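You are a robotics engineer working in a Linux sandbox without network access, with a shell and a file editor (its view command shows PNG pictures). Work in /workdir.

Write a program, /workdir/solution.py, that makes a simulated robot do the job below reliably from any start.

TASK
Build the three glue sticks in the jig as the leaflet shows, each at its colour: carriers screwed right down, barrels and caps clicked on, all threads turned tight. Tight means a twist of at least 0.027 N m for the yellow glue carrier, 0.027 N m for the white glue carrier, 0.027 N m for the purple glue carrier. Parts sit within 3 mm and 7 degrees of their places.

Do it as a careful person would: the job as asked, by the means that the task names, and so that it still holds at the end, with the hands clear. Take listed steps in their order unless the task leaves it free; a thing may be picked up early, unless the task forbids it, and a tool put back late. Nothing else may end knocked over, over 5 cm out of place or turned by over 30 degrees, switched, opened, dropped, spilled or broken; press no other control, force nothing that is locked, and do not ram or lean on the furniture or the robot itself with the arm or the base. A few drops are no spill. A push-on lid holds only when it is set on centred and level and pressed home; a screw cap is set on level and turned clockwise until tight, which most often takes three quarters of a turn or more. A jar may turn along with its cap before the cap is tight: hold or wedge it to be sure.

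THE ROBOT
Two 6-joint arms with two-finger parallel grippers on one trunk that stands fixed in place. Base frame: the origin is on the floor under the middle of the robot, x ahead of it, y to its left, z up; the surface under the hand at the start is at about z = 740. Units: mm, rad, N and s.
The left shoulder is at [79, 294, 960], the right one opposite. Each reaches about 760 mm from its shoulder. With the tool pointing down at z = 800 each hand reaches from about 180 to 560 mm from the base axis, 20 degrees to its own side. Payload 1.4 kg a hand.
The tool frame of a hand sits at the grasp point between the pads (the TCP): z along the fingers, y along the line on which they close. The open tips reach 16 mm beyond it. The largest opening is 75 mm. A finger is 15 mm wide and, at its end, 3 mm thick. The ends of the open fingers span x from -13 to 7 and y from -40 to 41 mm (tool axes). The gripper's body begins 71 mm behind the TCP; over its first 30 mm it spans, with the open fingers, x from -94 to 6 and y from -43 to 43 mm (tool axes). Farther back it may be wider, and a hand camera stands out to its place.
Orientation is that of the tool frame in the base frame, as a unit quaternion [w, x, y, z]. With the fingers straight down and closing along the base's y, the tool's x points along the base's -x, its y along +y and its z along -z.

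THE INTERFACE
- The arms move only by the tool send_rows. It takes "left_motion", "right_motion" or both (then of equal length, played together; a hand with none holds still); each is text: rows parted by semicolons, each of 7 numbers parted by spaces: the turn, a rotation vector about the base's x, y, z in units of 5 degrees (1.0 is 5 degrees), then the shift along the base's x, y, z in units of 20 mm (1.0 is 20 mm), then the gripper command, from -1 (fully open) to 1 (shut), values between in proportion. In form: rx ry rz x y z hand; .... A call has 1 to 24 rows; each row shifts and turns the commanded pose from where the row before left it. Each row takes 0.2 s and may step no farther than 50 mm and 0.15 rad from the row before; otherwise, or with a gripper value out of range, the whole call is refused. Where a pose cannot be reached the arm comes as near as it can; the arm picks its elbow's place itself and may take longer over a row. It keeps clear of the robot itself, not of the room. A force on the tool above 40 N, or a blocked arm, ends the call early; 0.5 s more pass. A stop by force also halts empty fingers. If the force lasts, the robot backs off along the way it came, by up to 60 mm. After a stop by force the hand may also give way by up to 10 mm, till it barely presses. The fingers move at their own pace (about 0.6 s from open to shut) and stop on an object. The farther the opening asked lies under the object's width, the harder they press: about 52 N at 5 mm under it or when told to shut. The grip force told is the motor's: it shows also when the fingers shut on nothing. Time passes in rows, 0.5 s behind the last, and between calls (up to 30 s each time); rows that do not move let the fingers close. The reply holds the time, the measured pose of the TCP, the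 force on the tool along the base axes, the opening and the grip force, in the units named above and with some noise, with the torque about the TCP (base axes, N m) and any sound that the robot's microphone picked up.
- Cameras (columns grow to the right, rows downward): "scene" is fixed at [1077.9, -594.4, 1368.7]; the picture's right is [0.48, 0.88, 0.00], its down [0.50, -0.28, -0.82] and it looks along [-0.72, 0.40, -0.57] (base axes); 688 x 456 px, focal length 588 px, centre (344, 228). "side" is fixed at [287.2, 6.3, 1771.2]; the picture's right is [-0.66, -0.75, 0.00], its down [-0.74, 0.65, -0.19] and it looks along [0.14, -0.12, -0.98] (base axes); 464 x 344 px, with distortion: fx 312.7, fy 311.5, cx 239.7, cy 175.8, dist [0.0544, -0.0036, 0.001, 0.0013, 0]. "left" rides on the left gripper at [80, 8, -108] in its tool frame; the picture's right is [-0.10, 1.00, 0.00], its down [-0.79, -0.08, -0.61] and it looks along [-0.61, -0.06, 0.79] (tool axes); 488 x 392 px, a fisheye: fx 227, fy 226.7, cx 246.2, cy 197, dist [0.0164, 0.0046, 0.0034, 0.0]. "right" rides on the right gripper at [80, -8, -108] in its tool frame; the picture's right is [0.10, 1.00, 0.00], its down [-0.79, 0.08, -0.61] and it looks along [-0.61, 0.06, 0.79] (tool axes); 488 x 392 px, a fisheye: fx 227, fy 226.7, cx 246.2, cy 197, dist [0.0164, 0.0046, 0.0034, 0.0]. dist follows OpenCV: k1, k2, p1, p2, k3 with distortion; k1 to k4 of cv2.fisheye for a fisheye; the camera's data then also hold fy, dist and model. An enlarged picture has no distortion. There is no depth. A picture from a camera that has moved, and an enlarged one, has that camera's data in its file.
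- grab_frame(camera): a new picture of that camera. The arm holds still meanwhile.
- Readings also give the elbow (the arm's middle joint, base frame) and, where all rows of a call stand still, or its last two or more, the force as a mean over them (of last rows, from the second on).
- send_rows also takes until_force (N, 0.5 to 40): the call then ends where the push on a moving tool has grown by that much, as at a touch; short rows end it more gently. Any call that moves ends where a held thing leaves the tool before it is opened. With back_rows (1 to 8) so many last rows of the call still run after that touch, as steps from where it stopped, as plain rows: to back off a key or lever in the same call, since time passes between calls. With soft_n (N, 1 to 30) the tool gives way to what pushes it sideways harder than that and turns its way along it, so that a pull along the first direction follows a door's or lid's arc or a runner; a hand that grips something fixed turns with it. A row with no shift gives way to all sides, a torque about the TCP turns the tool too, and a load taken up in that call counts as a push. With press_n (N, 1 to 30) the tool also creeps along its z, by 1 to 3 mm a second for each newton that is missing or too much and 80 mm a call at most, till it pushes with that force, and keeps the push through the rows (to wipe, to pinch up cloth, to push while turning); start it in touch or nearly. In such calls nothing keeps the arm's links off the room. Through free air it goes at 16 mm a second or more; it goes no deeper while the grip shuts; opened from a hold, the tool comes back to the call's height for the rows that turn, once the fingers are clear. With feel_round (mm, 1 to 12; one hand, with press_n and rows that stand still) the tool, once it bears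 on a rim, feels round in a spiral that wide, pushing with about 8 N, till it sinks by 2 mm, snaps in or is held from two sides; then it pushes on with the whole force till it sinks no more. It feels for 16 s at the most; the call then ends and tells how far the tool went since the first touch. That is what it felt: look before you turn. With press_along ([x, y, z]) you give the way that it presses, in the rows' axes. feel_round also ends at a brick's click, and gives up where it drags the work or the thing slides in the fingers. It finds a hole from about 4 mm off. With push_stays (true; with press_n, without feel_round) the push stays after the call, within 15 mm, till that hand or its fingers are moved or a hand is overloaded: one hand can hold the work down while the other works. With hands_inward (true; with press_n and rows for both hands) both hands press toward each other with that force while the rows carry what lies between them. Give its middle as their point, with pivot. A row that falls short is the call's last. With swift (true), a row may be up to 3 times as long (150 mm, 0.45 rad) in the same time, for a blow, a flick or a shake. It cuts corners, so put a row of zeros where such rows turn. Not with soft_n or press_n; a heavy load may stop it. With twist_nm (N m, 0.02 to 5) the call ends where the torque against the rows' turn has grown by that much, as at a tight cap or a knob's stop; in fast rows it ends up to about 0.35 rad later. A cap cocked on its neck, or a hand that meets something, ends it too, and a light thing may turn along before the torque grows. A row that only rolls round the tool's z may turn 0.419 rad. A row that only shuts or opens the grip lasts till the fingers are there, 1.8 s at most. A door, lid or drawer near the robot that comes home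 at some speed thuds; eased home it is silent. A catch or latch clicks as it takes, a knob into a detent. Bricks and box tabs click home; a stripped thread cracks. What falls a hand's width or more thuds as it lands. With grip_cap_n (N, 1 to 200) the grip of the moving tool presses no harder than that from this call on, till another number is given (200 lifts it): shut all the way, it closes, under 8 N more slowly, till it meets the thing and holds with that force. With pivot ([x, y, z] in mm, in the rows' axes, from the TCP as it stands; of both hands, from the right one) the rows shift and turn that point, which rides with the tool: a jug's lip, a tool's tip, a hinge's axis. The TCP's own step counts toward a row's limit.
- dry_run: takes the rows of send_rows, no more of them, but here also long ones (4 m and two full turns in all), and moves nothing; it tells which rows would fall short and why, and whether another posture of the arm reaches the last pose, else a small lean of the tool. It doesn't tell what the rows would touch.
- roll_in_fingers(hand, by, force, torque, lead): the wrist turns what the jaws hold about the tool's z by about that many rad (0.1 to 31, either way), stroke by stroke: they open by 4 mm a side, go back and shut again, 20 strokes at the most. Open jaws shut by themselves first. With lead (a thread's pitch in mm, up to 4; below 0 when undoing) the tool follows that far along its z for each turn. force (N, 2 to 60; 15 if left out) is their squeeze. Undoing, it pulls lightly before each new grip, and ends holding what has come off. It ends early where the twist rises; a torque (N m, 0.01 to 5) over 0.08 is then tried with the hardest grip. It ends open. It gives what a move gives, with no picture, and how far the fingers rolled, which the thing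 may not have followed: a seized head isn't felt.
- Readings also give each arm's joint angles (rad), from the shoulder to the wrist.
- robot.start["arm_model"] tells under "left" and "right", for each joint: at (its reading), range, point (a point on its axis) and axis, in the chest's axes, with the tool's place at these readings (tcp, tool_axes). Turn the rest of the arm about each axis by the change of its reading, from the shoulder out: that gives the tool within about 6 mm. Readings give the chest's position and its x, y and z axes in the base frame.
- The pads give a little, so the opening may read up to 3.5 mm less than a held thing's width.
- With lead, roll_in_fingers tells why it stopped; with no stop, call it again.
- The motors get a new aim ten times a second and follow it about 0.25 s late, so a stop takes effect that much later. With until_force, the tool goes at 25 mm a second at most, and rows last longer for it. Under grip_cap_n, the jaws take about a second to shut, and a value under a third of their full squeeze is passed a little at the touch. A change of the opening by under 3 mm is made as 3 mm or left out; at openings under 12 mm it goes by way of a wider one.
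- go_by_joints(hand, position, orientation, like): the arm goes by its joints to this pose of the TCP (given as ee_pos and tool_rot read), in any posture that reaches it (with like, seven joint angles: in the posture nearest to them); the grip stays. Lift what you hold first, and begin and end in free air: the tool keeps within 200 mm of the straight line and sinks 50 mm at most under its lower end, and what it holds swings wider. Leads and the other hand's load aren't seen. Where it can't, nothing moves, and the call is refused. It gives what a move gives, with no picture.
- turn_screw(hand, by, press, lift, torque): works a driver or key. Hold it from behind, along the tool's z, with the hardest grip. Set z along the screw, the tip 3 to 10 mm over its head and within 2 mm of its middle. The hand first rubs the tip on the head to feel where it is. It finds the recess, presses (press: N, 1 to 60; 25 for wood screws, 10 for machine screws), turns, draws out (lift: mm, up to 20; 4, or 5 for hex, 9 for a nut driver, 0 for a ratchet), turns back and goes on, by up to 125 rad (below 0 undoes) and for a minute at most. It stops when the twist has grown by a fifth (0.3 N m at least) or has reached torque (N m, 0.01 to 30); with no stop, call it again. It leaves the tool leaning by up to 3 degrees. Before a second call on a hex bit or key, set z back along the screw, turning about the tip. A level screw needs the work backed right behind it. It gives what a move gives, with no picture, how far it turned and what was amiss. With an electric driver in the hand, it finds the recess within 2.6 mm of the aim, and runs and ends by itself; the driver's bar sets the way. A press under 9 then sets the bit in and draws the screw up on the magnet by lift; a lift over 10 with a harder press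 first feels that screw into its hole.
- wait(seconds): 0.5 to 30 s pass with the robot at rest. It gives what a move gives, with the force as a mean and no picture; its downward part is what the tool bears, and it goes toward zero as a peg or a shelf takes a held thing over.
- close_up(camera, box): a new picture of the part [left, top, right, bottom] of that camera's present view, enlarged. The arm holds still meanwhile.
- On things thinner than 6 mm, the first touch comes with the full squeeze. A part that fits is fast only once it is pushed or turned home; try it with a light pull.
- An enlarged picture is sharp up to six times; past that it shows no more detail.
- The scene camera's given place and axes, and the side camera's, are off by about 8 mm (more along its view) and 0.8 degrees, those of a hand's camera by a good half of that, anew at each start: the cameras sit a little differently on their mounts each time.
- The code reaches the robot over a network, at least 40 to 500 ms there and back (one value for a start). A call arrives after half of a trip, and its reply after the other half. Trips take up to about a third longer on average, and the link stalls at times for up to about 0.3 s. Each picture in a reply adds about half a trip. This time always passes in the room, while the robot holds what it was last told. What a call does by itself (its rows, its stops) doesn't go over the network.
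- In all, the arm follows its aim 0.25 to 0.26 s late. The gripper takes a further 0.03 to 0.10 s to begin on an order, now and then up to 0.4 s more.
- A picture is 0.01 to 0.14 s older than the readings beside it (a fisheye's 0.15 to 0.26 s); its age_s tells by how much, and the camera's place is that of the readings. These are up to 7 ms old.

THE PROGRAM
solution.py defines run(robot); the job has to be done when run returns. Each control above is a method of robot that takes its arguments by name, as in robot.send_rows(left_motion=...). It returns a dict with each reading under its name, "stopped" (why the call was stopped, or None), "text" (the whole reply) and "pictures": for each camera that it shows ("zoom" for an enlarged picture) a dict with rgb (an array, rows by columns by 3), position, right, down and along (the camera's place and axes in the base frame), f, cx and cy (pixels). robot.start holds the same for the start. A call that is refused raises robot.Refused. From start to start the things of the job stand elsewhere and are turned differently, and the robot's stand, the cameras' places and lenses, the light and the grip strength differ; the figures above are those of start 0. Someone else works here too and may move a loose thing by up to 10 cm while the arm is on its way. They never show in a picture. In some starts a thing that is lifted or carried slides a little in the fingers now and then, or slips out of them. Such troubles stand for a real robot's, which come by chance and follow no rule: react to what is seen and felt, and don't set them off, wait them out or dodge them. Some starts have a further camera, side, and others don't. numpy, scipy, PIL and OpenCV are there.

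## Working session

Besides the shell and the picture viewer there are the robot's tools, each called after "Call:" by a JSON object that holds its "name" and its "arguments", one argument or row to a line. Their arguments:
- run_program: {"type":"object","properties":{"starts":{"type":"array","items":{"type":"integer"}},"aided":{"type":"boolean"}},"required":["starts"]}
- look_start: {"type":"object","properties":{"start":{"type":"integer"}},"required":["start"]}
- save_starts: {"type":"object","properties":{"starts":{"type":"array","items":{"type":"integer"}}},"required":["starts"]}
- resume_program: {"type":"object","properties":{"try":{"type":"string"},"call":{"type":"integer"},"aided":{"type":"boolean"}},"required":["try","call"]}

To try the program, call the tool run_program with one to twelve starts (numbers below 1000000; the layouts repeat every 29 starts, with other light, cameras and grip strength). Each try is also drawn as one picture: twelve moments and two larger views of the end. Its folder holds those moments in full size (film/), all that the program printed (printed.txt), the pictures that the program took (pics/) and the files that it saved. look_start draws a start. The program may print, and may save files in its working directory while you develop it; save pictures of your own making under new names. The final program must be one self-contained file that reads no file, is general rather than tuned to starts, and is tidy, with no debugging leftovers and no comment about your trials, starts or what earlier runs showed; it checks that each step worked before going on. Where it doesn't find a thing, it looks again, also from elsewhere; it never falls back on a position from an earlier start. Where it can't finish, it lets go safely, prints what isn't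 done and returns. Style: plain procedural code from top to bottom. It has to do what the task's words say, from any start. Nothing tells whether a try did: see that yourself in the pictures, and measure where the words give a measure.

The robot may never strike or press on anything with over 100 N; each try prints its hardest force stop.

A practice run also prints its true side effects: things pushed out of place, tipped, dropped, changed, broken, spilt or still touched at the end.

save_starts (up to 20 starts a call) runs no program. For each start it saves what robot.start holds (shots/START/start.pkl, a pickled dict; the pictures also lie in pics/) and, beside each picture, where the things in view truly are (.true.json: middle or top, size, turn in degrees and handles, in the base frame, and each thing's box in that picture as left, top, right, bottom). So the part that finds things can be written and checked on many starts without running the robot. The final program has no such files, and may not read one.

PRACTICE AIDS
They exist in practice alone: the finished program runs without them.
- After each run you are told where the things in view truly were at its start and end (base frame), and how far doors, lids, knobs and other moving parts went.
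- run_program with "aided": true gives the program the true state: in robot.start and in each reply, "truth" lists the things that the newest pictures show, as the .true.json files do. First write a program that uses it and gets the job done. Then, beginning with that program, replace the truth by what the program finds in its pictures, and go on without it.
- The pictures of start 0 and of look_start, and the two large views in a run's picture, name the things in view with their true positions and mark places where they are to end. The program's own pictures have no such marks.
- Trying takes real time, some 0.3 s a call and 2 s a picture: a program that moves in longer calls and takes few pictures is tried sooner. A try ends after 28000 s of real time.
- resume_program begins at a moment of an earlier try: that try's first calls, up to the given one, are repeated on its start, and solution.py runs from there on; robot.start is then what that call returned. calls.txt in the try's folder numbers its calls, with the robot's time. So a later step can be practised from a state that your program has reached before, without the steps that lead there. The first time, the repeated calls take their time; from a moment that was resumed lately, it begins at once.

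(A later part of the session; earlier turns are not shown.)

```bash
cd /workdir && cat src/a_head.py src/b_arm.py
```

```text
"""Build three glue sticks in the jig: knobs, carriers, cores, barrels, caps.

Lengths are in mm, angles in rad, forces in N. A pose is a pair (R, p) in the base frame.
"""
from itertools import product
from types import SimpleNamespace

import cv2
import numpy as np
from scipy.optimize import least_squares
from scipy.spatial.transform import Rotation

DEG = np.pi / 180
UP = np.array([0.0, 0.0, 1.0])
TABLE_Z = 740.0
TRAY_Z = 744.0
VIEW_Z = 912.0
HEADROOM = 26.0
MIN_ELBOW = 0.65
EASY_ELBOW = 0.8
STEADY_ELBOW = 1.0
TILTS = np.array([15, 20, 25, 30, 35, 40, 45]) * DEG
JOINT_STIFFNESS = np.array([150, 360, 450, 11, 11, 10]) * 1000.0
COLOURS = ("yellow", "white", "purple")

# The jig, from the floor of its middle socket: x away from the labels, y along the row.
JIG_Z = 752.0
SOCKET_PITCH = 80.0
SOCKET_DEPTH = 5.5
SOCKET_FLATS = (13.85, 20.43)
LABEL = (-42.0, -27.0, 18.0)

# The parts in the leaflet's order, from the middle of their foot: outline as (radius, height),
# the rims that show, and the knob's hexagon as (half width across flats, height).
SHAPES = {
    "knob": dict(outline=[(13.0, 13.0), (13.0, 17.5), (11.4, 19.0), (2.6, 19.0), (2.6, 56.5), (1.2, 60.0)],
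                 rims=[(11.4, 19.0), (1.2, 60.0)], hexagon=(13.5, 13.0)),
    "carrier": dict(outline=[(12.12, 0.0), (12.12, 11.75)], rims=[(12.12, 0.0), (12.12, 11.75), (4.0, 11.75)]),
    "core": dict(outline=[(12.25, 0.0), (12.25, 66.0), (10.45, 68.0)],
                 rims=[(4.2, 0.0), (12.25, 0.0), (12.25, 66.0), (10.45, 68.0)]),
    "barrel": dict(outline=[(15.73, 0.0), (15.73, 69.8), (14.28, 69.8), (14.28, 83.3)],
                   rims=[(15.73, 0.0), (15.73, 3.45), (15.73, 69.8), (14.28, 83.3), (13.1, 83.3)]),
    "cap": dict(outline=[(16.6, 0.0), (16.6, 27.9), (15.6, 28.9)],
                rims=[(14.7, 0.0), (16.6, 0.0), (16.6, 27.9), (15.6, 28.9)]),
}
KINDS = tuple(SHAPES)

# How a part is held (fingertips over its foot, squeeze), and its foot's height over the socket's
# floor: where it meets what is built, the stages by which it slides down, and where it ends.
TIP = dict(knob=8.0, carrier=3.5, core=28.0, barrel=22.0, cap=9.0)
SQUEEZE = dict(knob=25, carrier=18, core=22, barrel=50, cap=35)
ENTRY = dict(knob=5.5, carrier=60.5, core=60.5, barrel=99.8, cap=97.4)
STAGES = dict(knob=[1.2], carrier=[54.0, 45.0], core=[52.0, 31.5], barrel=[93.0, 37.0, 27.0, 20.5], cap=[92.0, 85.8])
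REST = dict(knob=0.4, carrier=19.7, core=31.8, barrel=14.0, cap=83.3)
THREAD_PITCH = 7.0
TIGHT_TWIST = 0.03
HARDEST_PUSH = 33.0

# How a fallen part may rest: its lean and its roll in degrees, and the height of its ground over the table.
FALLS = dict(knob=[(105, 30, 0), (80, 0, 12)], carrier=[(90, 0, 3)], core=[(90, 0, 3)], barrel=[(90, 0, 3)],
             cap=[(90, 0, 3), (180, 0, 0)])

# Ways to move a lying part, in degrees: the hand's yaw from the part's bearing, its tilt as it takes it and
# as it lets go, and its best yaw there from the arm's heading. The last ones only lay the part handier.
RIGHTINGS = np.array([[0, -35, 55, 0], [180, 45, -45, 90], [0, -38, 46, 0], [180, 45, -37, 90],
                      [0, 15, 15, 90], [180, 15, 15, 90], [0, 35, 35, 90], [180, 35, 35, 90]]) * DEG

# A finger's shade of grey as red, green and blue, and its outline as the hand's camera sees it,
# in tool axes with y counted outward from the pad.
FINGER_GREY = np.array([1.03, 1.02, 0.95])
FINGER = np.array([[-45.55, 1.93, -28.5], [-17.97, 0.06, 2.04], [-5.32, 0.06, 16.0], [5.32, 0.05, 16.0],
                   [5.67, 2.69, 16.73], [5.9, 7.6, -11.45], [5.94, 21.35, -44.45]])


# ---------------------------------------------------------------- geometry

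def turn(vector):
    return Rotation.from_rotvec(vector).as_matrix()


def turn_of(R):
    return Rotation.from_matrix(R).as_rotvec()


def unit(v):
    return v / (np.linalg.norm(v, axis=-1, keepdims=True) + 1e-12)


def compose(a, b):
    return a[0] @ b[0], a[0] @ b[1] + a[1]


def inverse(a):
    return a[0].T, -a[0].T @ a[1]


def shifted(pose, by):
    return pose[0], pose[1] + by


def raised_to(pose, z):
    return pose[0], np.r_[pose[1][:2], max(pose[1][2], z)]


def upright(point, yaw=0.0):
    return turn(yaw * UP), np.array(point, float)


def yaw_of(R):
    return np.arctan2(R[1, 0] - R[0, 1], R[0, 0] + R[1, 1])


def lean_of(R):
    return np.arctan2(np.hypot(R[0, 2], R[1, 2]), R[2, 2])


def aligned(R, axis=UP):
    """The orientation, turned by the shortest way till its z lies along the axis."""
    across = np.cross(R[:, 2], axis)
    return turn(unit(across) * np.arctan2(np.linalg.norm(across), R[:, 2] @ axis)) @ R


def stands(pose):
    return lean_of(pose[0]) < 30 * DEG


def same_lie(a, b):
    return a[0][:, 2] @ b[0][:, 2] > 0.95


def bearing_of(pose):
    """The heading from a lying part's foot to its top; for one that is upside down, the heading to the robot."""
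    way = pose[0][:, 2] if lean_of(pose[0]) < 150 * DEG else -pose[1]
    return np.arctan2(way[1], way[0])


def wrap(angle, period):
    return (angle + period / 2) % period - period / 2


def tool_axes(yaw, tilt):
    """Fingers pointing down, tilted forward by tilt, with forward at the heading yaw."""
    return turn(yaw * UP) @ turn([0, -tilt, 0]) @ np.diag([-1.0, 1.0, -1.0])


def height_of(kind):
    return SHAPES[kind]["outline"][-1][1]


def radius_of(kind):
    return SHAPES[kind].get("hexagon", SHAPES[kind]["outline"][0])[0]


def middle_of(kind, pose):
    return pose[1] + height_of(kind) / 2 * pose[0][:, 2]


def rise_of(kind, R):
    """How high a part's foot is over the ground on which it rests in this orientation."""
    corners = np.array(SHAPES[kind]["outline"] + [(radius_of(kind), 0.0)])
    return (corners @ [np.sin(lean_of(R)), -np.cos(lean_of(R))]).max()


def resting(kind, R, spot):
    """The pose of a part in this orientation that rests on a spot."""
    return R, spot - height_of(kind) / 2 * R[:, 2] * [1, 1, 0] + rise_of(kind, R) * UP


# ---------------------------------------------------------------- the arms

JOINTS = [0, 1, 3, 4, 5, 6]


def camera_pose(pic):
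    axes = np.array([pic["right"], pic["down"], pic["along"]], float).T
    return Rotation.from_matrix(axes).as_matrix(), np.array(pic["position"], float)


def make_arm(robot, side):
    start = robot.start
    model = {key: np.array(value, float) for key, value in start["arm_model"][side].items()}
    chest = np.array(start["chest axes"], float).T, np.array(start["chest position"], float)
    arm = SimpleNamespace(robot=robot, side=side, lens=start["pictures"][side], heard="", parked=False)
    arm.offsets, arm.frame = np.zeros(6), upright([0, 0, 0])
    arm.axes = unit(model["axis"][JOINTS]) @ chest[0].T
    arm.points = model["point"][JOINTS] @ chest[0].T + chest[1]
    arm.at, arm.limits = model["at"][JOINTS], model["range"][JOINTS]
    arm.tool_at = compose(chest, (Rotation.from_matrix(model["tool_axes"].T).as_matrix(), model["tcp"]))
    take_readings(arm, start)
    arm.mount_given = compose(inverse(arm.read), camera_pose(arm.lens))
    arm.mount, arm.gains = arm.mount_given, white_balance(arm)
    arm.aim, arm.width = arm.read, arm.opening
    return arm


def take_readings(arm, reply):
    w, x, y, z = reply[arm.side + "_tool_rot"]
    arm.read = Rotation.from_quat([x, y, z, w]).as_matrix(), np.array(reply[arm.side + "_ee_pos"], float)
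    arm.joints = np.array(reply[arm.side + "_joint angles"], float)[JOINTS]
    arm.force = np.array(reply[arm.side + "_ft_force"], float)
    arm.twist = reply[arm.side + "_torque"][2]
    arm.opening = reply[arm.side + "_opening"]
    arm.heard += reply["text"].partition("heard:")[2]


def forward(arm, joints):
    """The tool's pose at these joint angles, and its slopes (shift, then turn) by each joint."""
    chain, axes, points = (np.eye(3), np.zeros(3)), [], []
    for axis, point, R in zip(arm.axes, arm.points, turn(arm.axes * (joints - arm.at)[:, None])):
        axes.append(chain[0] @ axis)
        points.append(chain[0] @ point + chain[1])
        chain = compose(chain, (R, point - R @ point))
    pose = compose(chain, arm.tool_at)
    return pose, np.c_[np.cross(axes, pose[1] - np.array(points)), axes].T


def solve_joints(arm, pose):
    """Joint angles for a pose of the tool, and whether they reach it."""
    joints, scale = arm.at.copy(), np.array([200, 200, 200, 1, 1, 1])
    for _ in range(40):
        (R, p), slopes = forward(arm, joints)
        miss, slopes = np.r_[pose[1] - p, turn_of(pose[0] @ R.T)] / scale, slopes / scale[:, None]
        if np.linalg.norm(miss) < 1e-3:
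            return joints, True
        change = slopes.T @ np.linalg.solve(slopes @ slopes.T + 2e-3 * np.eye(6), miss)
        joints = np.clip(joints + change / max(1, abs(change).max() / 0.4), *arm.limits.T)
    return joints, False


def correction(arm, joints, offsets):
    """The motion that takes the hand from where it is read to where it truly is."""
    return compose(forward(arm, joints + offsets)[0], inverse(forward(arm, joints)[0]))


def tool_pose(arm):
    return compose(arm.frame, compose(correction(arm, arm.joints, arm.offsets), arm.read))


def as_read(arm, pose):
    pose = compose(inverse(arm.frame), pose)
    joints = solve_joints(arm, pose)[0] - arm.offsets
    return compose(inverse(correction(arm, joints, arm.offsets)), pose)


def elbow_bend(arm, pose):
    """The elbow's bend at a pose; 0 if the arm misses it, its wrist is at a stop or its camera at the trunk."""
    eye = compose(pose, arm.mount)[1]
    if pose[1][0] < 190 or eye[0] < 200 and (eye[2] < 900 or distance(arm, eye) < 100):
        return 0.0
    joints, reached = solve_joints(arm, compose(inverse(arm.frame), pose))
    joints -= arm.offsets
    return joints[2] if reached and (abs(joints - arm.limits.T)[:, 3:] > 0.08).all() else 0.0


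def reachable(arm, pose, bend=MIN_ELBOW):
    return elbow_bend(arm, pose) > bend


def drawn_in(arm, pose, bend=MIN_ELBOW):
    """The pose, drawn toward the arm's base as far as it takes to be reached."""
    inward = unit(np.r_[(arm.points[0] - pose[1])[:2], 0])
    poses = (shifted(pose, by * inward) for by in range(0, 200, 10))
    return next((nearer for nearer in poses if reachable(arm, nearer, bend)), pose)


def heading(arm, point):
    return np.arctan2(*(point - arm.points[0])[1::-1])


def distance(arm, point):
    return np.hypot(*(point - arm.points[0])[:2])


def rows_between(a, b, step_mm, step_turn):
    spin, shift = turn_of(b[0] @ a[0].T), b[1] - a[1]
    count = int(max(1, np.ceil(np.linalg.norm(shift) / step_mm), np.ceil(np.linalg.norm(spin) / step_turn)))
    return [np.r_[spin / (5 * DEG), shift / 20] / count] * count


def send(arm, rows, **options):
    """Play rows at the present grip. Tells whether all of them ran."""
    grip = float(np.clip(1 - 2 * arm.width / 75, -1, 1))
    for first in range(0, len(rows), 24):
        part = rows[first:first + 24]
        text = "; ".join(" ".join("%.5f" % value for value in (*row, grip)) for row in part)
        try:
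            reply = arm.robot.send_rows(**{arm.side + "_motion": text}, **options)
        except arm.robot.Refused:
            print("!! refused", text)  #dbg
            return False
        take_readings(arm, reply)
        for row in part:
            arm.aim = turn(row[:3] * 5 * DEG) @ arm.aim[0], arm.aim[1] + row[3:] * 20
        if reply["stopped"] or "out of reach" in reply["text"]:
            arm.aim = arm.read
            return False
    return True


STILL = np.zeros(6)


def follow(arm, aims, step_mm, step_turn, rest=2):
    """Lead the arm's aim in straight lines through these aims, and let it rest."""
    rows = [row for a, b in zip([arm.aim] + aims, aims) for row in rows_between(a, b, step_mm, step_turn)]
    return send(arm, rows + [STILL] * rest)


def move(arm, *poses, step_mm=30.0):
    """Take the tool from where it stands through true poses."""
    arm.aim, arm.parked = arm.read, False
    return follow(arm, [as_read(arm, pose) for pose in poses], step_mm, 0.12)


def nudge(arm, by, step_mm=5.0):
    return send(arm, rows_between(upright([0, 0, 0]), upright(by), step_mm, 1) + [STILL] * 2)


def travel(arm, goal, z):
    """Go up to the height z, across, and down to the goal; a wide turn goes by way of the hand's straight posture."""
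    here = tool_pose(arm)
    way = [raised_to(here, level) for level in np.arange(z, here[1][2], -28)[::-1]]
    if np.linalg.norm(turn_of(goal[0] @ here[0].T)) > 120 * DEG:
        halfway = (here[1] + goal[1]) / 2
        way.append(raised_to((tool_axes(heading(arm, halfway), 15 * DEG), halfway), z))
    return move(arm, *(drawn_in(arm, pose, EASY_ELBOW) for pose in way + [raised_to(goal, z)]), goal)


def park(arm):
    """Swing the arm out to its own side, clear of the other one's work."""
    outward = np.sign(arm.points[0][1]) * 65 * DEG
    place = np.r_[arm.points[0][:2] + 300 * np.array([np.cos(outward), np.sin(outward)]), 1000]
    if not arm.parked:
        arm.parked = travel(arm, (tool_axes(outward, 15 * DEG), place), VIEW_Z)


def set_grip(arm, width, **options):
    arm.width = width
    send(arm, [STILL], **options)


# ---------------------------------------------------------------- the hand cameras

def placed(pic, pose):
    (right, down, along), position = pose[0].T, pose[1]
    return dict(pic, right=right, down=down, along=along, position=position)


def white_balance(arm):
    """The gains on red, green and blue with which the hand's camera shows the fingers in their own grey."""
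    points = np.vstack([line(outline[a], outline[b], 12)[:, :3]
                        for outline in finger_outlines(arm.opening) for a, b in ((0, 5), (0, 6), (1, 6))])
    rgb = sample(arm.lens["rgb"], project(arm.lens, points @ arm.read[0].T + arm.read[1])[None])[0] + 1.0
    return FINGER_GREY / np.median(rgb / rgb.mean(axis=1, keepdims=True), axis=0)


def balanced(rgb, gains):
    """A picture without its colour cast; a channel that is burnt out is taken to be no darker than the green."""
    even = rgb * gains
    return np.where(rgb > 240, np.maximum(even, even[..., 1:2]), even).clip(0, 255).round().astype(np.uint8)


def still_picture(arm, box=None):
    """A picture of the hand's camera, or of a box in its view, taken when the arm has come to rest."""
    for _ in range(5):
        before = arm.read[1]
        reply = arm.robot.close_up(camera=arm.side, box=box) if box else arm.robot.grab_frame(camera=arm.side)
        pic = reply["pictures"]["zoom" if box else arm.side]
        arm.read = compose(camera_pose(pic), inverse(arm.mount_given))
        if np.linalg.norm(arm.read[1] - before) < 1.7:
            break
        print("moving", arm.read[1] - before)  #dbg
        send(arm, [STILL] * 2)
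    tool = tool_pose(arm)
    pic = dict(pic, rgb=balanced(pic["rgb"], arm.gains), tool=tool, opening=arm.opening)
    return placed(pic, compose(tool, arm.mount))


def close_picture(arm, point, radius):
    """An enlarged picture of the ball of this radius round a point."""
    lens = placed(arm.lens, compose(tool_pose(arm), arm.mount))
    size = np.array(lens["rgb"].shape[1::-1])
    half = np.clip(lens["f"] * np.arctan(radius / np.linalg.norm(point - lens["position"])), 42, 150)
    middle = np.clip(project(lens, point), half, size - half)
    return still_picture(arm, [int(value) for value in (*(middle - half), *(middle + half))])
```

```bash
cd /workdir && cat src/c_vision.py src/d_jig.py
```

```text
# ---------------------------------------------------------------- edge models

def line(a, b, count=7):
    """Edge samples from a to b, each a point and a tangent."""
    a, b = np.array(a, float), np.array(b, float)
    share = np.arange(1, count + 1)[:, None] / (count + 1)
    return np.c_[a + share * (b - a), np.tile(unit(b - a), (count, 1))]


def polygon(corners, count=7):
    return np.vstack([line(corners[i - 1], corners[i], count) for i in range(len(corners))])


def circle(radius, z):
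    a = np.linspace(0, 2 * np.pi, int(4 + 3 * radius), endpoint=False)
    return np.c_[radius * np.cos(a), radius * np.sin(a), 0 * a + z, -np.sin(a), np.cos(a), 0 * a]


def hexagon(half_flats, z, y=0.0):
    a, radius = np.arange(6) * 60 * DEG, half_flats / np.cos(30 * DEG)
    return np.c_[radius * np.cos(a), y + radius * np.sin(a), np.full(6, z)]


def jig_edges():
    near, far, half = LABEL
    edges = []
    for y in (-SOCKET_PITCH, 0, SOCKET_PITCH):
        edges += [polygon(hexagon(flats, SOCKET_DEPTH, y)) for flats in SOCKET_FLATS]
        edges.append(polygon([[near, y - half, 0], [near, y + half, 0], [far, y + half, 0], [far, y - half, 0]]))
    return np.vstack(edges)


def finger_outlines(opening):
    return [(FINGER + [0, opening / 2, 0]) * [1, side, 1] for side in (-1, 1)]


def finger_edges(opening):
    return np.vstack([line(a, b, count) for outline in finger_outlines(opening)
                      for a, b, count in zip(outline, outline[1:], (16, 8, 4, 2, 12, 14))])


def part_edges(kind, eye):
    """A part's rims and its outline as seen from eye, in the part's own frame."""
    shape = SHAPES[kind]
    edges = [circle(radius, z) for radius, z in shape["rims"]]
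    for (r0, z0), (r1, z1) in zip(shape["outline"], shape["outline"][1:]):
        if r0 == r1:
            spread = np.arccos(min(1.0, r0 / max(np.hypot(eye[0], eye[1]), 1e-6)))
            for a in np.arctan2(eye[1], eye[0]) + np.array([-spread, spread]):
                x, y = r0 * np.cos(a), r0 * np.sin(a)
                edges.append(line([x, y, z0], [x, y, z1], int(2 + (z1 - z0) / 2.2)))
    if "hexagon" in shape:
        low, high = hexagon(shape["hexagon"][0], 0), hexagon(*shape["hexagon"])
        edges += [polygon(low), polygon(high)] + [line(a, b) for a, b in zip(low, high)]
    return np.vstack(edges)


def within(kind, points, margin=-0.15):
    """Which of the points, given in a part's frame, lie in the part grown by margin."""
    shape = SHAPES[kind]
    radii, heights = np.array(shape["outline"]).T
    x, y, z = np.moveaxis(points, -1, 0)
    found = (z > heights[0] - margin) & (z < heights[-1] + margin)
    found &= np.hypot(x, y) < np.interp(z, heights, radii) + margin
    if "hexagon" in shape:
        flats, top = shape["hexagon"]
        across = np.maximum(abs(y), abs(y) / 2 + abs(x) * np.cos(30 * DEG))
        found |= (z > -margin) & (z < top + margin) & (across < flats + margin)
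    return found


def hidden(points, eye, kind, pose, margin=-0.15):
    """Which of the points a part at this pose hides from the eye."""
    R, p = pose
    start, way = (points - p) @ R, unit(eye - points) @ R
    found = abs(np.cross(start, way)[:, 2]) < 17.5 * np.hypot(way[:, 0], way[:, 1])
    reach = np.r_[np.arange(0.3, 6, 0.3), np.arange(6, 150, 1.0)]
    found[found] = within(kind, start[found, None] + reach[None, :, None] * way[found, None], margin).any(axis=1)
    return found


def behind_hand(pic, points):
    """Which of the points the fingers or the gripper's body hide."""
    R, p = pic["tool"]
    if "fingers" not in pic:
        pic["fingers"] = np.zeros(pic["rgb"].shape[:2], np.uint8)
        for outline, side in zip(finger_outlines(pic["opening"]), (-1, 1)):
            root = outline[-1] + [[0, 6 * side, -27], [0, -22 * side, -27]]
            corners = project(pic, np.vstack([outline, root]) @ R.T + p).clip(-3000, 3000).astype(np.int32)
            cv2.fillPoly(pic["fingers"], [corners], 1)
            cv2.polylines(pic["fingers"], [corners], True, 1, 6)
    u, v = np.clip(project(pic, points), 0, np.array(pic["fingers"].shape[::-1]) - 1).astype(int).T
    local, eye = (points - p) @ R, (pic["position"] - p) @ R
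    beside = abs(local[:, 1]) > pic["opening"] / 2
    return (beside & (pic["fingers"][v, u] > 0)) | (eye[0] - local[:, 0] > 1.85 * (local[:, 2] - eye[2]))


def visible_edges(pic, kind, pose, others=(), floor=-np.inf):
    """The edge samples of a part or of the jig, above floor, that neither it, the hand nor others hide."""
    R, p = pose
    eye = pic["position"]
    edges = jig_edges() if kind == "jig" else part_edges(kind, R.T @ (eye - p))
    points = edges[:, :3] @ R.T + p
    seen = ~behind_hand(pic, points) & (points[:, 2] > floor) & in_view(pic, project(pic, points), -150)
    if kind != "jig":
        seen &= ~hidden(points, eye, kind, pose)
    for other, place in others:
        seen &= ~hidden(points, eye, other, place, 0.7)
    return edges[seen]


# ---------------------------------------------------------------- fitting models to pictures

def project(pic, points):
    d = np.asarray(points, float) - pic["position"]
    x, y, z = d @ pic["right"], d @ pic["down"], d @ pic["along"]
    if pic.get("model") == "fisheye":
        r = np.hypot(x, y) + 1e-9
        angle = np.arctan2(r, z)
        scale = angle * (1 + sum(k * angle ** (2 * i + 2) for i, k in enumerate(pic["dist"]))) / r
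    else:
        scale = 1 / np.maximum(z, 1e-3)
    return np.stack([pic["cx"] + pic["f"] * x * scale, pic["cy"] + pic.get("fy", pic["f"]) * y * scale], -1)


def in_view(pic, uv, border=4):
    rows, columns = pic["rgb"].shape[:2]
    return (uv > border).all(-1) & (uv < [columns - border, rows - border]).all(-1)


def sample(image, uv):
    at = (uv - 0.5).astype(np.float32)
    return cv2.remap(image, at[..., 0], at[..., 1], cv2.INTER_CUBIC, borderMode=cv2.BORDER_REPLICATE)


def tones(pic):
    """The picture as brightness and two colour differences."""
    if "tones" not in pic:
        rgb = cv2.GaussianBlur(pic["rgb"].astype(np.float32), (0, 0), 0.7)
        pic["tones"] = np.dstack([rgb.mean(2), 1.2 * (rgb[..., 0] - rgb[..., 1]), 1.2 * (rgb[..., 2] - rgb[..., 1])])
    return pic["tones"]


def edge_maps(pic):
    """For eight directions, how clearly an edge with that normal runs near each pixel."""
    if "edges" not in pic:
        soft = cv2.GaussianBlur(tones(pic), (0, 0), 0.8)
        level = cv2.blur(soft[..., 0], (15, 15))[..., None] + 25
        gx, gy = cv2.Sobel(soft, -1, 1, 0) / 4 / level, cv2.Sobel(soft, -1, 0, 1) / 4 / level
        slopes = [np.linalg.norm(gx * np.cos(a) + gy * np.sin(a), axis=2) for a in np.arange(8) * np.pi / 8]
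        maps = [np.clip((slopes[i] - 1.5 * slopes[(i + 4) % 8] - 0.01) / 0.12, 0, 1) for i in range(8)]
        pic["edges"] = np.array([cv2.GaussianBlur(cv2.dilate(m, np.ones((3, 3))), (0, 0), 1.2) for m in maps])
        pic["edges"][:, [0, -1]] = pic["edges"][:, :, [0, -1]] = 0
    return pic["edges"]


def image_edges(pic, edges, pose):
    """Where edge samples fall in the picture, and their normals there."""
    points = edges[:, :3] @ pose[0].T + pose[1]
    uv = project(pic, points)
    tangent = unit(project(pic, points + 0.1 * edges[:, 3:] @ pose[0].T) - uv)
    return uv, tangent[:, ::-1] * [1, -1]


def direction(normal):
    return np.round(np.arctan2(normal[:, 1], normal[:, 0]) / (np.pi / 8)).astype(int) % 8


def edge_scores(pic, edges, pose, shifts):
    """How well the edges lie on the picture's for each of many shifts of the pose."""
    maps, way = edge_maps(pic), direction(image_edges(pic, edges, pose)[1])
    uv = project(pic, (edges[:, :3] @ pose[0].T + pose[1])[None] + shifts[:, None])
    u, v = np.moveaxis(np.clip(uv, 0, np.array(maps.shape[:0:-1]) - 1).astype(int), -1, 0)
    return maps[way, v, u].mean(axis=1)


def nearest_edges(pic, uv, normal, reach):
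    """How far along each normal the likeliest edge lies, and how clear it is."""
    steps = np.arange(-reach - 2, reach + 2.1)
    across = uv[:, None] + steps[None, :, None] * normal[:, None]
    along = normal[:, None, ::-1] * [-1, 1]
    profile = sum(sample(tones(pic), across + k * along) for k in (-2, 0, 2)) / 3
    slope = np.linalg.norm(profile[:, 2:] - profile[:, :-2], axis=2) / (profile[..., 0].mean(1)[:, None] + 25)
    before, here, after = slope[:, :-2], slope[:, 1:-1], slope[:, 2:]
    offset = steps[2:-2] + 0.5 * (before - after) / np.minimum(before - 2 * here + after, -1e-9)
    merit = np.sqrt(np.minimum(here, 0.25)) * np.exp(-0.5 * (steps[2:-2] / (0.7 * reach)) ** 2)
    merit *= (here > before) & (here >= after) & (here > 0.035)
    best = np.arange(len(uv)), merit.argmax(axis=1)
    clear = np.minimum(here[best] / 0.12, 1) * (merit[best] > 0)
    return offset[best] * (clear > 0), clear


def fit(pic, edges_at, pose, free_mm=10.0, free_turn=0.1, reaches=(8, 6, 4, 3, 3)):
    """Move a pose till its edges lie on the picture's; gives the pose and the share that match."""
    R, p = pose
    prior = 1 / np.r_[np.broadcast_to(free_mm, 3), np.broadcast_to(free_turn, 3)] ** 2
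    for reach in reaches:
        edges = edges_at((R, p))
        uv, normal = image_edges(pic, edges, (R, p))
        shown = in_view(pic, uv)
        if shown.sum() < 12:
            return pose, 0.0
        points, uv, normal = edges[shown, :3], uv[shown], normal[shown]
        offset, clear = nearest_edges(pic, uv, normal, reach)
        goal = uv + offset[:, None] * normal
        for step in range(4):
            lever = points @ R.T
            nudges = [0 * lever] + [0 * lever + e for e in np.eye(3)] + [np.cross(e, lever) for e in np.eye(3)]
            misses = ((project(pic, lever + p + 1e-3 * np.array(nudges)) - goal) * normal).sum(-1)
            miss, slopes = misses[0], (misses[1:] - misses[0]) / 1e-3
            weighted = slopes * clear / (1 + (miss * (2 + 1.5 * step) / reach) ** 2) ** 2
            moved = np.r_[p - pose[1], turn_of(R @ pose[0].T)]
            change = -np.linalg.solve(weighted @ slopes.T + np.diag(prior), weighted @ miss + prior * moved)
            R, p = turn(change[3:]) @ R, p + change[:3]
    return (R, p), float(np.mean((clear > 0.3) & (abs(miss) < 1.2)))


def best_shift(pic, edges, pose, across):
    """The shift across the view, up to so many mm, that lays the edges best on the picture's."""
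    maps = edge_maps(pic)
    uv, normal = image_edges(pic, edges, pose)
    gain = pic["f"] / ((edges[:, :3] @ pose[0].T + pose[1] - pic["position"]) @ pic["along"])
    step = 3 / gain.mean()
    span = np.arange(-np.ceil(across / step), np.ceil(across / step) + 1) * step
    u, v = (np.clip(uv[:, i, None] + gain[:, None] * span, 0, maps.shape[2 - i] - 1).astype(int) for i in (0, 1))
    scores = maps[direction(normal)[:, None, None], v[:, :, None], u[:, None, :]].mean(axis=0)
    row, column = np.unravel_index(scores.argmax(), scores.shape)
    return scores.max(), shifted(pose, span[column] * pic["right"] + span[row] * pic["down"])


def locate(pic, edges_at, poses, across, deep, free_turn, tries=3):
    """Search round each of the poses, fit the likeliest finds and give the best with its match."""
    finds = []
    for pose in poses:
        edges, ray = edges_at(pose), pose[1] - pic["position"]
        count = 1 + 2 * int(np.ceil(deep / (0.025 * np.linalg.norm(ray))))
        if len(edges) >= 12:
            finds += [best_shift(pic, edges[::1 + len(edges) // 120], shifted(pose, depth * unit(ray)), across)
                      for depth in np.linspace(-deep, deep, count)]
    finds.sort(key=lambda find: -find[0])
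    fits = [fit(pic, edges_at, pose, 10.0, free_turn) for _, pose in finds[:tries]]
    return max(fits, key=lambda result: result[1], default=(poses[0], 0.0))


# ---------------------------------------------------------------- the jig, and calibration on it

def plane_grid(x_range, y_range, z, step):
    x, y = np.meshgrid(np.arange(*x_range, step), np.arange(*y_range, step), indexing="ij")
    return np.dstack([x, y, np.full(x.shape, z)])


def hues(rgb):
    """Red and blue against green, on a log scale."""
    logs = np.log(np.maximum(rgb.astype(np.float32), 0) + 8)
    return logs[..., 0] - logs[..., 1], logs[..., 2] - logs[..., 1]


def blue_plate(pic):
    """Where a wide picture shows the jig's blue plate."""
    grid = plane_grid((280, 720), (-560, 220), JIG_Z, 4.0)
    uv = project(pic, grid)
    red, blue = hues(sample(pic["rgb"], uv))
    bluish = np.clip(np.minimum(blue + 0.05, -red - 0.05), 0, 0.15) * in_view(pic, uv)
    score = sum(weight * cv2.blur(bluish, size, borderType=cv2.BORDER_CONSTANT)
                for weight, size in ((1, (56, 17)), (-1, (66, 33))))
    return grid[np.unravel_index(score.argmax(), score.shape)]


def viewpoint(arm, point, swing=0.0, tilt=20 * DEG, away=130.0):
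    """A reachable pose from which the camera sees the point below the fingertips."""
    for extra in range(0, 300, 20):
        R = tool_axes(heading(arm, point) + swing, min(tilt + extra / 400, 50 * DEG))
        pose = R, point - R @ [15, 0, away + extra]
        if pose[1][2] > VIEW_Z and reachable(arm, pose):
            break
    return pose


def calibrate_mount(arm):
    """Find how the camera sits on the hand from where it sees the fingers."""
    for width in (60, 45, 70, 35):
        set_grip(arm, width)
        send(arm, [STILL] * 2)
        tool = tool_pose(arm)
        pic = close_picture(arm, tool[1] - 8 * tool[0][:, 2], 50)
        edges = finger_edges(arm.opening)
        seen, match = locate(pic, lambda _: edges, [pic["tool"]], 14, 18, 0.004)
        if match > 0.7:
            arm.mount = compose(inverse(seen), camera_pose(pic))
            print("mount", arm.side, match, arm.mount[1] - arm.mount_given[1])  #dbg
            return True
    return False


def sight_jig(arm, guess, across):
    """The jig's pose as a close picture from here shows it, with the picture; or None."""
    pic = close_picture(arm, guess[1], 125)
    spread = 4 * DEG if across > 20 else 0.0
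    poses = [(turn([a, 0, b]) @ guess[0], guess[1])
             for a in {-spread, 0, spread} for b in {k * spread for k in range(-3, 4)}]
    deep = 0.004 * across * np.linalg.norm(guess[1] - pic["position"])
    pose, match = locate(pic, lambda at: visible_edges(pic, "jig", at), poses, across, deep, 0.1, 5)
    pose, match = fit(pic, lambda at: visible_edges(pic, "jig", at), pose)
    return (pic, pose) if match > 0.7 else None


def fit_offsets(arm, sightings):
    """The joints' offsets that make all sightings show one level jig; gives that jig's pose."""
    def misses(x):
        found = [compose(correction(arm, joints, x[:6]), pose) for joints, pose in sightings]
        errors = [np.r_[p - x[6:9], 300 * turn_of(R @ turn(x[9] * UP).T)] for R, p in found]
        return np.r_[np.concatenate(errors), x[:6] / 0.04, (x[8] - JIG_Z) / 2]

    start = np.r_[arm.offsets, sightings[0][1][1], 0]
    result = least_squares(misses, start, loss="soft_l1", x_scale=[0.003] * 6 + [1, 1, 1, 0.003])
    arm.offsets = result.x[:6]
    print("offsets", arm.side, np.degrees(arm.offsets), result.x[6:9], np.degrees(result.x[9]), result.fun[:-7].std())  #dbg
    return upright(result.x[6:9], result.x[9])


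def calibrate(arm, first_look):
    """Look at the jig from several sides and learn the arm's offsets. Gives the jig's pose, or None."""
    sightings, jig, plate = [], None, first_look
    for attempt, shift in enumerate(([0, 0, 0], [-20, 0, 0], [0, -70, 20], [-40, 70, 30], [30, 0, -30])):
        move(arm, viewpoint(arm, (plate if attempt % 2 else first_look) + shift, away=230))
        if arm.mount is arm.mount_given and not calibrate_mount(arm):
            continue
        plate = blue_plate(still_picture(arm))
        found = sight_jig(arm, upright(plate), 25)
        if found:
            break
    else:
        return None
    for swing, aside, tilt, away in ((25, -50, 30, 150), (-25, -50, 10, 140), (0, 0, 35, 170), (-25, 50, 25, 140),
                                     (25, 50, 10, 150), (0, 0, 0, 140), (None,) * 4):
        if found:
            pic, pose = found
            sightings.append((arm.joints, compose(compose(arm.read, inverse(pic["tool"])), pose)))
            jig = fit_offsets(arm, sightings)
        if swing is not None:
            move(arm, viewpoint(arm, jig[1] + [0, aside, 0], swing * DEG, tilt * DEG, away))
            found = sight_jig(arm, jig, 16)
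    return jig if len(sightings) >= 3 else None
```

```bash
cd /workdir && cat src/e_parts.py src/f_grasp.py
```

```text
# ---------------------------------------------------------------- finding the parts

def colour_at(pic, points):
    """The colour that most of these points show, or None."""
    uv = project(pic, points)
    uv = uv[in_view(pic, uv) & ~behind_hand(pic, points)]
    if len(uv) < 8:
        return None
    red, blue = hues(sample(pic["rgb"], uv[None])[0])
    yellow, purple = (blue < -0.3) & (red > -0.1), (blue > 0.04) & (red > 0.08)
    shares = dict(yellow=yellow.mean(), purple=purple.mean(), white=(~yellow & ~purple & (red > -0.14)).mean())
    colour = max(shares, key=shares.get)
    return colour if shares[colour] > 0.55 else None


def colour_of(pic, kind, pose):
    body = 17.0 if kind == "knob" else height_of(kind)
    points = np.vstack([circle(0.7 * radius_of(kind), share * body)[:, :3] for share in (0.35, 0.6, 0.85)])
    return colour_at(pic, points @ pose[0].T + pose[1])


def read_labels(arm, jig):
    """Each colour's socket as its place along the jig, from the labels; or None."""
    near, far, half = LABEL
    label = plane_grid((near + 3, far - 2), (3 - half, half - 2), 0.0, 2.0).reshape(-1, 3)
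    for swing in (0, 25, -25):
        move(arm, viewpoint(arm, jig[1], swing * DEG, away=170))
        found = sight_jig(arm, jig, 16)
        if found:
            pic, (R, p) = found
            places = {colour_at(pic, (label + [0, y, 0]) @ R.T + p): y for y in (-SOCKET_PITCH, 0.0, SOCKET_PITCH)}
            if set(places) == set(COLOURS):
                return places
    return None


def socket_of(cell, colour, height=0.0):
    return compose(cell.jig, upright([0, cell.sockets[colour], height]))


def stacked(cell):
    """The parts built so far, each as (kind, pose)."""
    return [(kind, socket_of(cell, colour, REST[kind])) for colour in COLOURS for kind in cell.built[colour]]


def ways_to_rest(kind, spot, fallen):
    """Groups of poses in which to look for a part: standing, or also fallen with its top either way."""
    groups = [[upright(spot, yaw * DEG) for yaw in range(0, 60 if kind == "knob" else 1, 15)]]
    for lean, roll, ground in FALLS[kind] if fallen else ():
        side = turn([0, lean * DEG, 0]) @ turn(roll * DEG * UP)
        for yaws in (range(0, 180, 6), range(180, 360, 6)) if lean < 180 else ([0],):
            groups.append([resting(kind, turn(yaw * DEG * UP) @ side, spot + ground * UP) for yaw in yaws])
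    return groups


def free_turn(kind, pose, lean):
    """How freely a fit may turn a resting part about the base's axes."""
    return [lean, lean, 0.2 if kind == "knob" else 1e-4] if stands(pose) else 0.2


def scan(pic, kind, poses, half):
    """Where parts seem to rest in one of these poses, shifted by up to half; each as (weight, pose)."""
    def edges_at(pose):
        return visible_edges(pic, kind, pose)

    grid = plane_grid((-half, half), (-half, half), 0.0, 2.0)
    scores = []
    for R, p in poses:
        edges = part_edges(kind, R.T @ (pic["position"] - p))
        edges = edges[~hidden(edges[:, :3] @ R.T + p, pic["position"], kind, (R, p))]
        scores.append([edge_scores(pic, edges[::1 + len(edges) // 70], (R, p), row) for row in grid])
    which, scores = np.argmax(scores, axis=0), np.max(scores, axis=0)
    finds = []
    for _ in range(5):
        at = np.unravel_index(scores.argmax(), scores.shape)
        if scores[at] < 0.4:
            break
        guess = shifted(poses[which[at]], grid[at])
        slack, reaches = (1, (6, 4, 3)) if stands(guess) else (2.5, (8, 6, 4, 3, 3))
        pose, match = fit(pic, edges_at, guess, slack * np.array([5, 5, 1.5]), free_turn(kind, guess, 0.01), reaches)
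        shown = in_view(pic, image_edges(pic, edges_at(pose), pose)[0])
        rests = max(abs(pose[1] - guess[1])[2] / 14, abs(lean_of(pose[0]) - lean_of(guess[0])) / (6 * DEG)) < slack
        if match > 0.55 and shown.mean() > 0.8 and rests:
            finds.append(((match - 0.45) * shown.sum(), pose))
        scores[np.linalg.norm(grid - grid[at], axis=2) < 22] = 0
    return finds


def in_line(eye, kind, pose, point):
    """Whether the line of sight to a point passes through a part."""
    axis = pose[1] + np.linspace(0, height_of(kind), 12)[:, None] * pose[0][:, 2]
    return np.linalg.norm(np.cross(axis - eye, unit(point - eye)), axis=1).min() < radius_of(kind)


def look_round(cell, arm, centres, half):
    """Note where loose parts stand in the squares round these centres. Gives those that were seen."""
    wanted = {(kind, colour) for kind in KINDS for colour in COLOURS if kind not in cell.built[colour]}
    finds = []
    for centre in centres:
        centre = np.r_[centre[:2], (TABLE_Z + TRAY_Z) / 2]
        pic = close_picture(arm, centre + 25 * UP, half + 25)
        note("scan", "-", pic, centre, half)  #dbg
        for kind in {kind for kind, _ in wanted}:
            fallen = any((kind, colour) in cell.missed & wanted for colour in COLOURS)
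            for weight, pose in (find for way in ways_to_rest(kind, centre, fallen) for find in scan(pic, kind, way, half)):
                colour = colour_of(pic, kind, pose)
                as_known = same_lie(pose, cell.loose.get((kind, colour), pose))
                finds.append((weight if as_known else 0.87 * weight, kind, colour, pose))
    seen, taken = set(), stacked(cell)
    for weight, kind, colour, pose in sorted(finds, key=lambda find: -find[0]):
        middle = pose[1] + min(height_of(kind) / 2, 15) * pose[0][:, 2]
        near = min(distance(cell.right, middle), distance(cell.left, middle)) < 660
        if (kind, colour) in wanted - seen and near and not any(in_line(pic["position"], *part, middle) for part in taken):
            known = cell.loose.get((kind, colour))
            if known is None or np.linalg.norm(known[1] - pose[1]) < 25 or weight > cell.weights[kind, colour] * 0.8:
                cell.loose[kind, colour], cell.weights[kind, colour] = pose, weight
                seen.add((kind, colour))
                taken.append((kind, pose))
    print("seen", arm.side, [(k, c, int(cell.weights[k, c]), cell.loose[k, c][1].round().tolist() + ([] if stands(cell.loose[k, c]) else [round(np.degrees(bearing_of(cell.loose[k, c])))])) for k, c in sorted(seen)])  #dbg
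    return seen


def take_turn(cell, arm):
    """Clear the other arm out of this one's way."""
    park(cell.left if arm is cell.right else cell.right)


def survey(cell, centre):
    """Look from above over the table round a point."""
    arm, centre = cell.right, np.r_[centre[:2], TRAY_Z]
    take_turn(cell, arm)
    arm.width = 75
    travel(arm, viewpoint(arm, centre, tilt=12 * DEG, away=280), VIEW_Z)
    return look_round(cell, arm, centre + plane_grid((-120, 121), (-120, 121), 0.0, 120.0).reshape(-1, 3), 75)


def search(cell, kind, colour):
    """Look for a part where it was last or by its like; then for a fallen one too, all over the work place."""
    alike = [pose[1] for (other, _), pose in cell.loose.items() if other == kind]
    first = [cell.last_seen[kind, colour]] if (kind, colour) in cell.last_seen else alike[:1]
    if (kind, colour) not in cell.missed and any((kind, colour) in survey(cell, centre) for centre in first):
        return True
    cell.missed.add((kind, colour))
    sides = (1, -1) if KINDS.index(kind) < 3 else (-1, 1)
    rest = [cell.jig[1] + [x, side * y, 0] for side in sides for x, y in ((0, 270), (-90, 330), (70, 330), (-60, 60))]
    return any((kind, colour) in survey(cell, centre) for centre in first + rest)


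def gauge(arm, kind, guess, across):
    """A resting part's pose from a close picture, or None."""
    pic = close_picture(arm, middle_of(kind, guess), max(height_of(kind) / 2, 16) + across + 6)
    pose, match = locate(pic, lambda at: visible_edges(pic, kind, at), [guess], across, 10, free_turn(kind, guess, 0.008), 4)
    note("gauge", kind, pic, pose, match)  #dbg
    print("gauge", kind, show(pose), "%.2f" % match)  #dbg
    return pose if match > 0.5 else None


# ---------------------------------------------------------------- taking and carrying

def grasp_pose(foot, yaw, tilt, tip):
    """The tool with its pads over a point, and the fingers' lowest corner tip mm higher than it."""
    R = tool_axes(yaw, tilt)
    return R, foot + UP * (tip + 4 * np.cos(tilt) + 5.3 * abs(np.sin(tilt))) - 12 * R[:, 2]


def grasp_of(kind, part, yaw, tilt):
    """The tool round a standing or lying part, at about this yaw."""
    if stands(part):
        square = wrap(yaw_of(part[0]) - yaw, 60 * DEG) if kind == "knob" else 0.0
        return grasp_pose(part[1], yaw + square, tilt, TIP[kind])
    along = 16.0 if kind == "knob" else 0.6 * height_of(kind)
    under = part[1] + along * part[0][:, 2] * [1, 1, 0] - rise_of(kind, part[0]) * UP
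    return grasp_pose(under, yaw + wrap(bearing_of(part) - yaw, 180 * DEG), tilt, radius_of(kind) - 7)


def open_width(kind):
    return 2 * radius_of(kind) + 22


def obstacles(cell, kind, colour):
    """Every known part but this one and its own stack."""
    own = socket_of(cell, colour)[1]
    loose = [(other, pose) for (other, tone), pose in cell.loose.items() if (other, tone) != (kind, colour)]
    return loose + [(other, pose) for other, pose in stacked(cell) if np.hypot(*(pose[1] - own)[:2]) > 20]


def is_clear(tool, width, parts):
    """Whether the gripper's body and its camera keep off the table, and they and the fingers off these parts."""
    underside = plane_grid((-94, 7), (-43, 44), -71.0, 14.28).reshape(-1, 3)
    camera = [[60, -14, -112], [60, 14, -112], [98, -21, -108], [98, 21, -108], [80, 0, -92], [95, 0, -95]]
    body = np.vstack([underside, camera]) @ tool[0].T + tool[1]
    fingers = [line(a, b, 4)[:, :3] for outline in finger_outlines(width) for a, b in zip(outline, outline[1:])]
    points = np.vstack([body, np.vstack(fingers) @ tool[0].T + tool[1]])
    for kind, (R, foot) in parts:
        x, y, z = ((points - foot) @ R).T
        if (np.maximum(np.hypot(x, y) - radius_of(kind), abs(z - height_of(kind) / 2) - height_of(kind) / 2) < 5).any():
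            return False
    return body[:, 2].min() > TABLE_Z + 12


def stance(arm, kind, pose, tilt, rise, keyed, parts):
    """A yaw at which the hand can hold a part at this pose and rise mm above it, with the elbow's bend; or None."""
    ahead = heading(arm, pose[1])
    if keyed:
        offsets = wrap(yaw_of(pose[0]) - ahead, 60 * DEG) + np.array([0, 60, -60]) * DEG
    else:
        offsets = np.arange(-75, 76, 15) * DEG
    for offset in sorted(offsets, key=abs):
        tool = grasp_pose(pose[1], ahead + offset, tilt, TIP[kind])
        if is_clear(tool, open_width(kind), parts):
            bend = min(elbow_bend(arm, shifted(tool, z * UP)) for z in (0, rise))
            if bend > MIN_ELBOW:
                return SimpleNamespace(yaw=ahead + offset, bend=bend)
    return None


def plan_move(cell, arm, kind, colour, goal, into_jig):
    """How the arm takes a part and holds it at the goal, with a well bent elbow and little tilt; or None."""
    parts, keyed, jobs = obstacles(cell, kind, colour), kind == "knob", []
    rise = ENTRY[kind] - REST[kind] + 14 if into_jig else 15
    for tilt in TILTS:
        there = stance(arm, kind, goal, tilt, rise, keyed and into_jig, parts)
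        here = there and stance(arm, kind, cell.loose[kind, colour], tilt, 25, keyed, parts)
        if here:
            bend = min(here.bend + 0.1, there.bend, STEADY_ELBOW)
            jobs.append(SimpleNamespace(cell=cell, arm=arm, kind=kind, colour=colour, yaw=here.yaw, tilt=tilt,
                                        goal=goal, goal_yaw=there.yaw, goal_tilt=tilt, into_jig=into_jig,
                                        place=upright(ENTRY[kind] * UP), ease=bend - 1.2 * tilt ** 2,
                                        strained=here.bend < min(there.bend, EASY_ELBOW) or tilt > 32 * DEG))
            jobs[-1].bends = here.bend, there.bend  #dbg
            if bend == STEADY_ELBOW:
                break
    return max(jobs, key=lambda job: job.ease, default=None)


def free_spots(cell, kind, colour):
    """Places to stand a part, where one stood before or in front of the jig; the handiest first."""
    others = [pose[1] for _, pose in obstacles(cell, kind, colour)] + [socket_of(cell, tone)[1] for tone in COLOURS]
    loose = [pose[1] for pose in cell.loose.values() if stands(pose)]
    table = [compose(cell.jig, upright([-100, y, TABLE_Z - JIG_Z]))[1] for y in (-40, 0, 40)]
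    spots = [spot for spot in table if all(np.hypot(*(spot - p)[:2]) > 115 for p in loose + cell.vacated)]
    spots += [spot for spot in cell.vacated if all(np.hypot(*(spot - p)[:2]) > 55 for p in others)]
    return sorted(spots, key=lambda spot: max(distance(cell.right, spot) + 60, distance(cell.left, spot)))


def plan_fetch(cell, kind, colour):
    """The right hand takes the part to the jig; one that is too far the left hand brings nearer first."""
    direct = plan_move(cell, cell.right, kind, colour, socket_of(cell, colour, REST[kind]), True)
    far = distance(cell.right, cell.loose[kind, colour][1])
    if direct is None or direct.strained:
        for spot in free_spots(cell, kind, colour):
            relay = distance(cell.right, spot) < far - 30 and plan_move(cell, cell.left, kind, colour, upright(spot), False)
            if relay and (direct is None or relay.ease > direct.ease):
                return relay
    return direct


def plan_righting(cell, kind, colour):
    """How a hand stands a fallen part up by a quarter turn of its wrist, or else lays it ready for that; or None."""
    part, parts, arms = cell.loose[kind, colour], obstacles(cell, kind, colour), (cell.right, cell.left)

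    def usable(arm, tool):
        poses = tool, raised_to(tool, clear_level(cell) + 20)
        return is_clear(tool, open_width(kind), parts) and all(reachable(arm, pose) for pose in poses)

    def ready(pose):
        tools = [grasp_of(kind, pose, bearing_of(pose) + swing, tilt) for swing, tilt, _, _ in RIGHTINGS[:2]]
        return stands(pose) or any(usable(arm, tool) for arm, tool in product(arms, tools))

    for swing, tilt, goal_tilt, handiest in RIGHTINGS:
        yaw = bearing_of(part) + swing
        tool = grasp_of(kind, part, yaw, tilt)
        held = compose(inverse(tool), part)
        offsets = sorted(np.arange(-120, 121, 15) * DEG, key=lambda offset: abs(abs(offset) - handiest))
        able = [arm for arm in arms if usable(arm, tool)]
        for arm, offset, spot in product(able, offsets, free_spots(cell, kind, colour)):
            goal_yaw = heading(arm, spot) + offset
            goal = resting(kind, tool_axes(goal_yaw, goal_tilt) @ held[0], spot)
            if usable(arm, compose(goal, inverse(held))) and ready(goal):
                return SimpleNamespace(cell=cell, arm=arm, kind=kind, colour=colour, yaw=yaw, tilt=tilt,
                                       goal=goal, goal_yaw=goal_yaw, goal_tilt=goal_tilt, into_jig=False)
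    return None


def clear_level(cell):
    """The height above everything that stands on the table, with room for a part that slides in the fingers."""
    tops = [pose[1][2] + height_of(kind) for kind, pose in stacked(cell)]
    return max([TRAY_Z + height_of("barrel")] + tops) + HEADROOM


def forget(cell, kind, colour):
    cell.last_seen[kind, colour] = cell.loose.pop((kind, colour))[1]


def holding(job):
    return -4 < job.arm.opening - 2 * radius_of(job.kind) < 5


def close_on(job, part, yaw):
    """Come down round a part under the camera's eye and grip it. Tells whether it is held."""
    arm, kind = job.arm, job.kind
    above = max(height_of(kind) - TIP[kind] + 10, 24)
    for rise, across in ((above, 9), (9, 5), (0, None)):
        tool = shifted(grasp_of(kind, part, yaw, job.tilt), rise * UP)
        move(arm, drawn_in(arm, tool), step_mm=6 + rise / 2)
        part = gauge(arm, kind, part, across) if across else part
        if part is None:
            return False
    R, p = compose(inverse(tool_pose(arm)), part)
    job.held = aligned(R, unit(R[:, 2] * [1, 0, 1])), p * [1, 0, 1]
    set_grip(arm, 0, grip_cap_n=SQUEEZE[kind])
    send(arm, [STILL] * 2)
    print("gripped", kind, job.colour, "held", show(job.held), "y", p[1], "opening", arm.opening)  #dbg
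    return holding(job)


def take(job):
    """Look at the part and its neighbours from above, and grip it if it is still where it was."""
    cell, arm, key = job.cell, job.arm, (job.kind, job.colour)
    take_turn(cell, arm)
    expected, level = cell.loose[key], clear_level(cell) + 10
    tool = grasp_of(job.kind, expected, job.yaw, job.tilt)
    arm.width = open_width(job.kind)
    travel(arm, drawn_in(arm, raised_to(tool, level), EASY_ELBOW), level)
    if key not in look_round(cell, arm, [middle_of(job.kind, expected)], 70):
        print("!! gone", key)  #dbg
        forget(cell, *key)
        return False
    part = cell.loose[key]
    moved = np.linalg.norm(part[1] - expected[1]) > 25 or not same_lie(part, expected)
    if moved or not is_clear(grasp_of(job.kind, part, job.yaw, job.tilt), arm.width - 8, obstacles(cell, *key)):
        return False
    job.origin, gripped = part, close_on(job, part, job.yaw)
    forget(cell, *key)
    if stands(part):
        cell.vacated.append(part[1])
    if not gripped:
        print("!! not gripped")  #dbg
        set_grip(arm, open_width(job.kind))
    return gripped


def held_pose(job, pic, floor=-np.inf):
    """Find anew how the part sits in the fingers. Gives its pose in the room, or None."""
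    def edges_at(pose):
        return visible_edges(pic, job.kind, pose, floor=floor)

    guess, sideways = compose(pic["tool"], job.held), pic["tool"][0][:, 1]
    pose, match = locate(pic, edges_at, [guess], 2, 1, 0.01, 2)
    if match < 0.7 or np.linalg.norm(pose[1] - guess[1]) > 2:
        poses = [compose(pic["tool"], compose((turn([0, swing, 0]), np.zeros(3)), compose(job.held, upright(-slide * UP))))
                 for swing in np.arange(-4, 5) * 5 * DEG for slide in (0, 16)]
        other, better = locate(pic, edges_at, poses, 12, 8, 0.05, 5)
        if better > match + 0.05 and abs((other[1] - guess[1]) @ sideways) < 1.5:
            pose, match = other, better
    note("held", job.kind, pic, pose, match)  #dbg
    job.match = match  #dbg
    if match < 0.4:
        return None
    job.held = compose(inverse(pic["tool"]), pose)
    return pose


def tool_for(job, goal, axes):
    """The tool's pose, about in these axes, that holds the part on the goal's foot and axis."""
    return compose((aligned(axes @ job.held[0], goal[0][:, 2]), goal[1]), inverse(job.held))


def see_held(job):
    """Look how the part sits in the fingers. Tells whether it is held and seen."""
    middle = middle_of(job.kind, compose(tool_pose(job.arm), job.held)) - 6 * UP
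    radius = max(height_of(job.kind) / 2, 16) + 20
    seen = holding(job) and held_pose(job, close_picture(job.arm, middle, radius)) is not None
    print("lifted", show(job.held), seen and "%.2f" % job.match)  #dbg
    return seen


def carry(job, goal, axes, height):
    """Bring the part so high over a goal, with a look at it before it comes down. Tells whether it is still held."""
    arm = job.arm
    over = tool_for(job, raised_to(goal, clear_level(job.cell)), axes)
    for _ in range(2):
        if travel(arm, drawn_in(arm, over, EASY_ELBOW), over[1][2]):
            break
    see_held(job)
    if holding(job) and not move(arm, tool_for(job, shifted(goal, height * UP), axes), step_mm=15):
        send(arm, [STILL] * 4)
    return holding(job)


def let_go(job):
    set_grip(job.arm, open_width(job.kind) - 8)
    nudge(job.arm, 10 * UP)


def back_off(arm):
    nudge(arm, 10 * UP - 24 * arm.read[0][:, 2], 12)


def set_down(job, goal, axes):
    """Carry the part to a goal, lower it till the table or the tray takes it, and let go."""
    arm = job.arm
    if not carry(job, goal, axes, 14):
        return note_loss(job)
    nudge(arm, -6 * UP, 3)
    unloaded = arm.force[2]
    for _ in range(10):
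        nudge(arm, -2 * UP)
        if arm.force[2] > unloaded + 2.5:
            break
    nudge(arm, 2 * UP)
    R, p = part = compose(tool_pose(arm), job.held)
    print("set down", p, "goal", goal[1], "lean %.1f" % np.degrees(lean_of(R)), "steps", _, "force", unloaded, arm.force)  #dbg
    job.cell.loose[job.kind, job.colour] = aligned(R) if stands(part) else R, p
    let_go(job)
    back_off(arm)


def note_loss(job):
    """Open the empty hand, and note where the part left it."""
    print("!! lost", job.kind, job.colour, tool_pose(job.arm)[1], job.arm.opening)  #dbg
    job.cell.last_seen[job.kind, job.colour] = tool_pose(job.arm)[1]
    job.cell.missed.add((job.kind, job.colour))
    set_grip(job.arm, open_width(job.kind))


def put_back(job):
    """Draw the held part off its stick and stand it where it was taken."""
    print("!! put back", job.kind, job.colour)  #dbg
    foot = compose(tool_pose(job.arm), job.held)[1]
    nudge(job.arm, max(socket_of(job.cell, job.colour, ENTRY[job.kind] + 10)[1][2] - foot[2], 0) * UP)
    set_down(job, job.origin, tool_axes(job.yaw, job.tilt))
```

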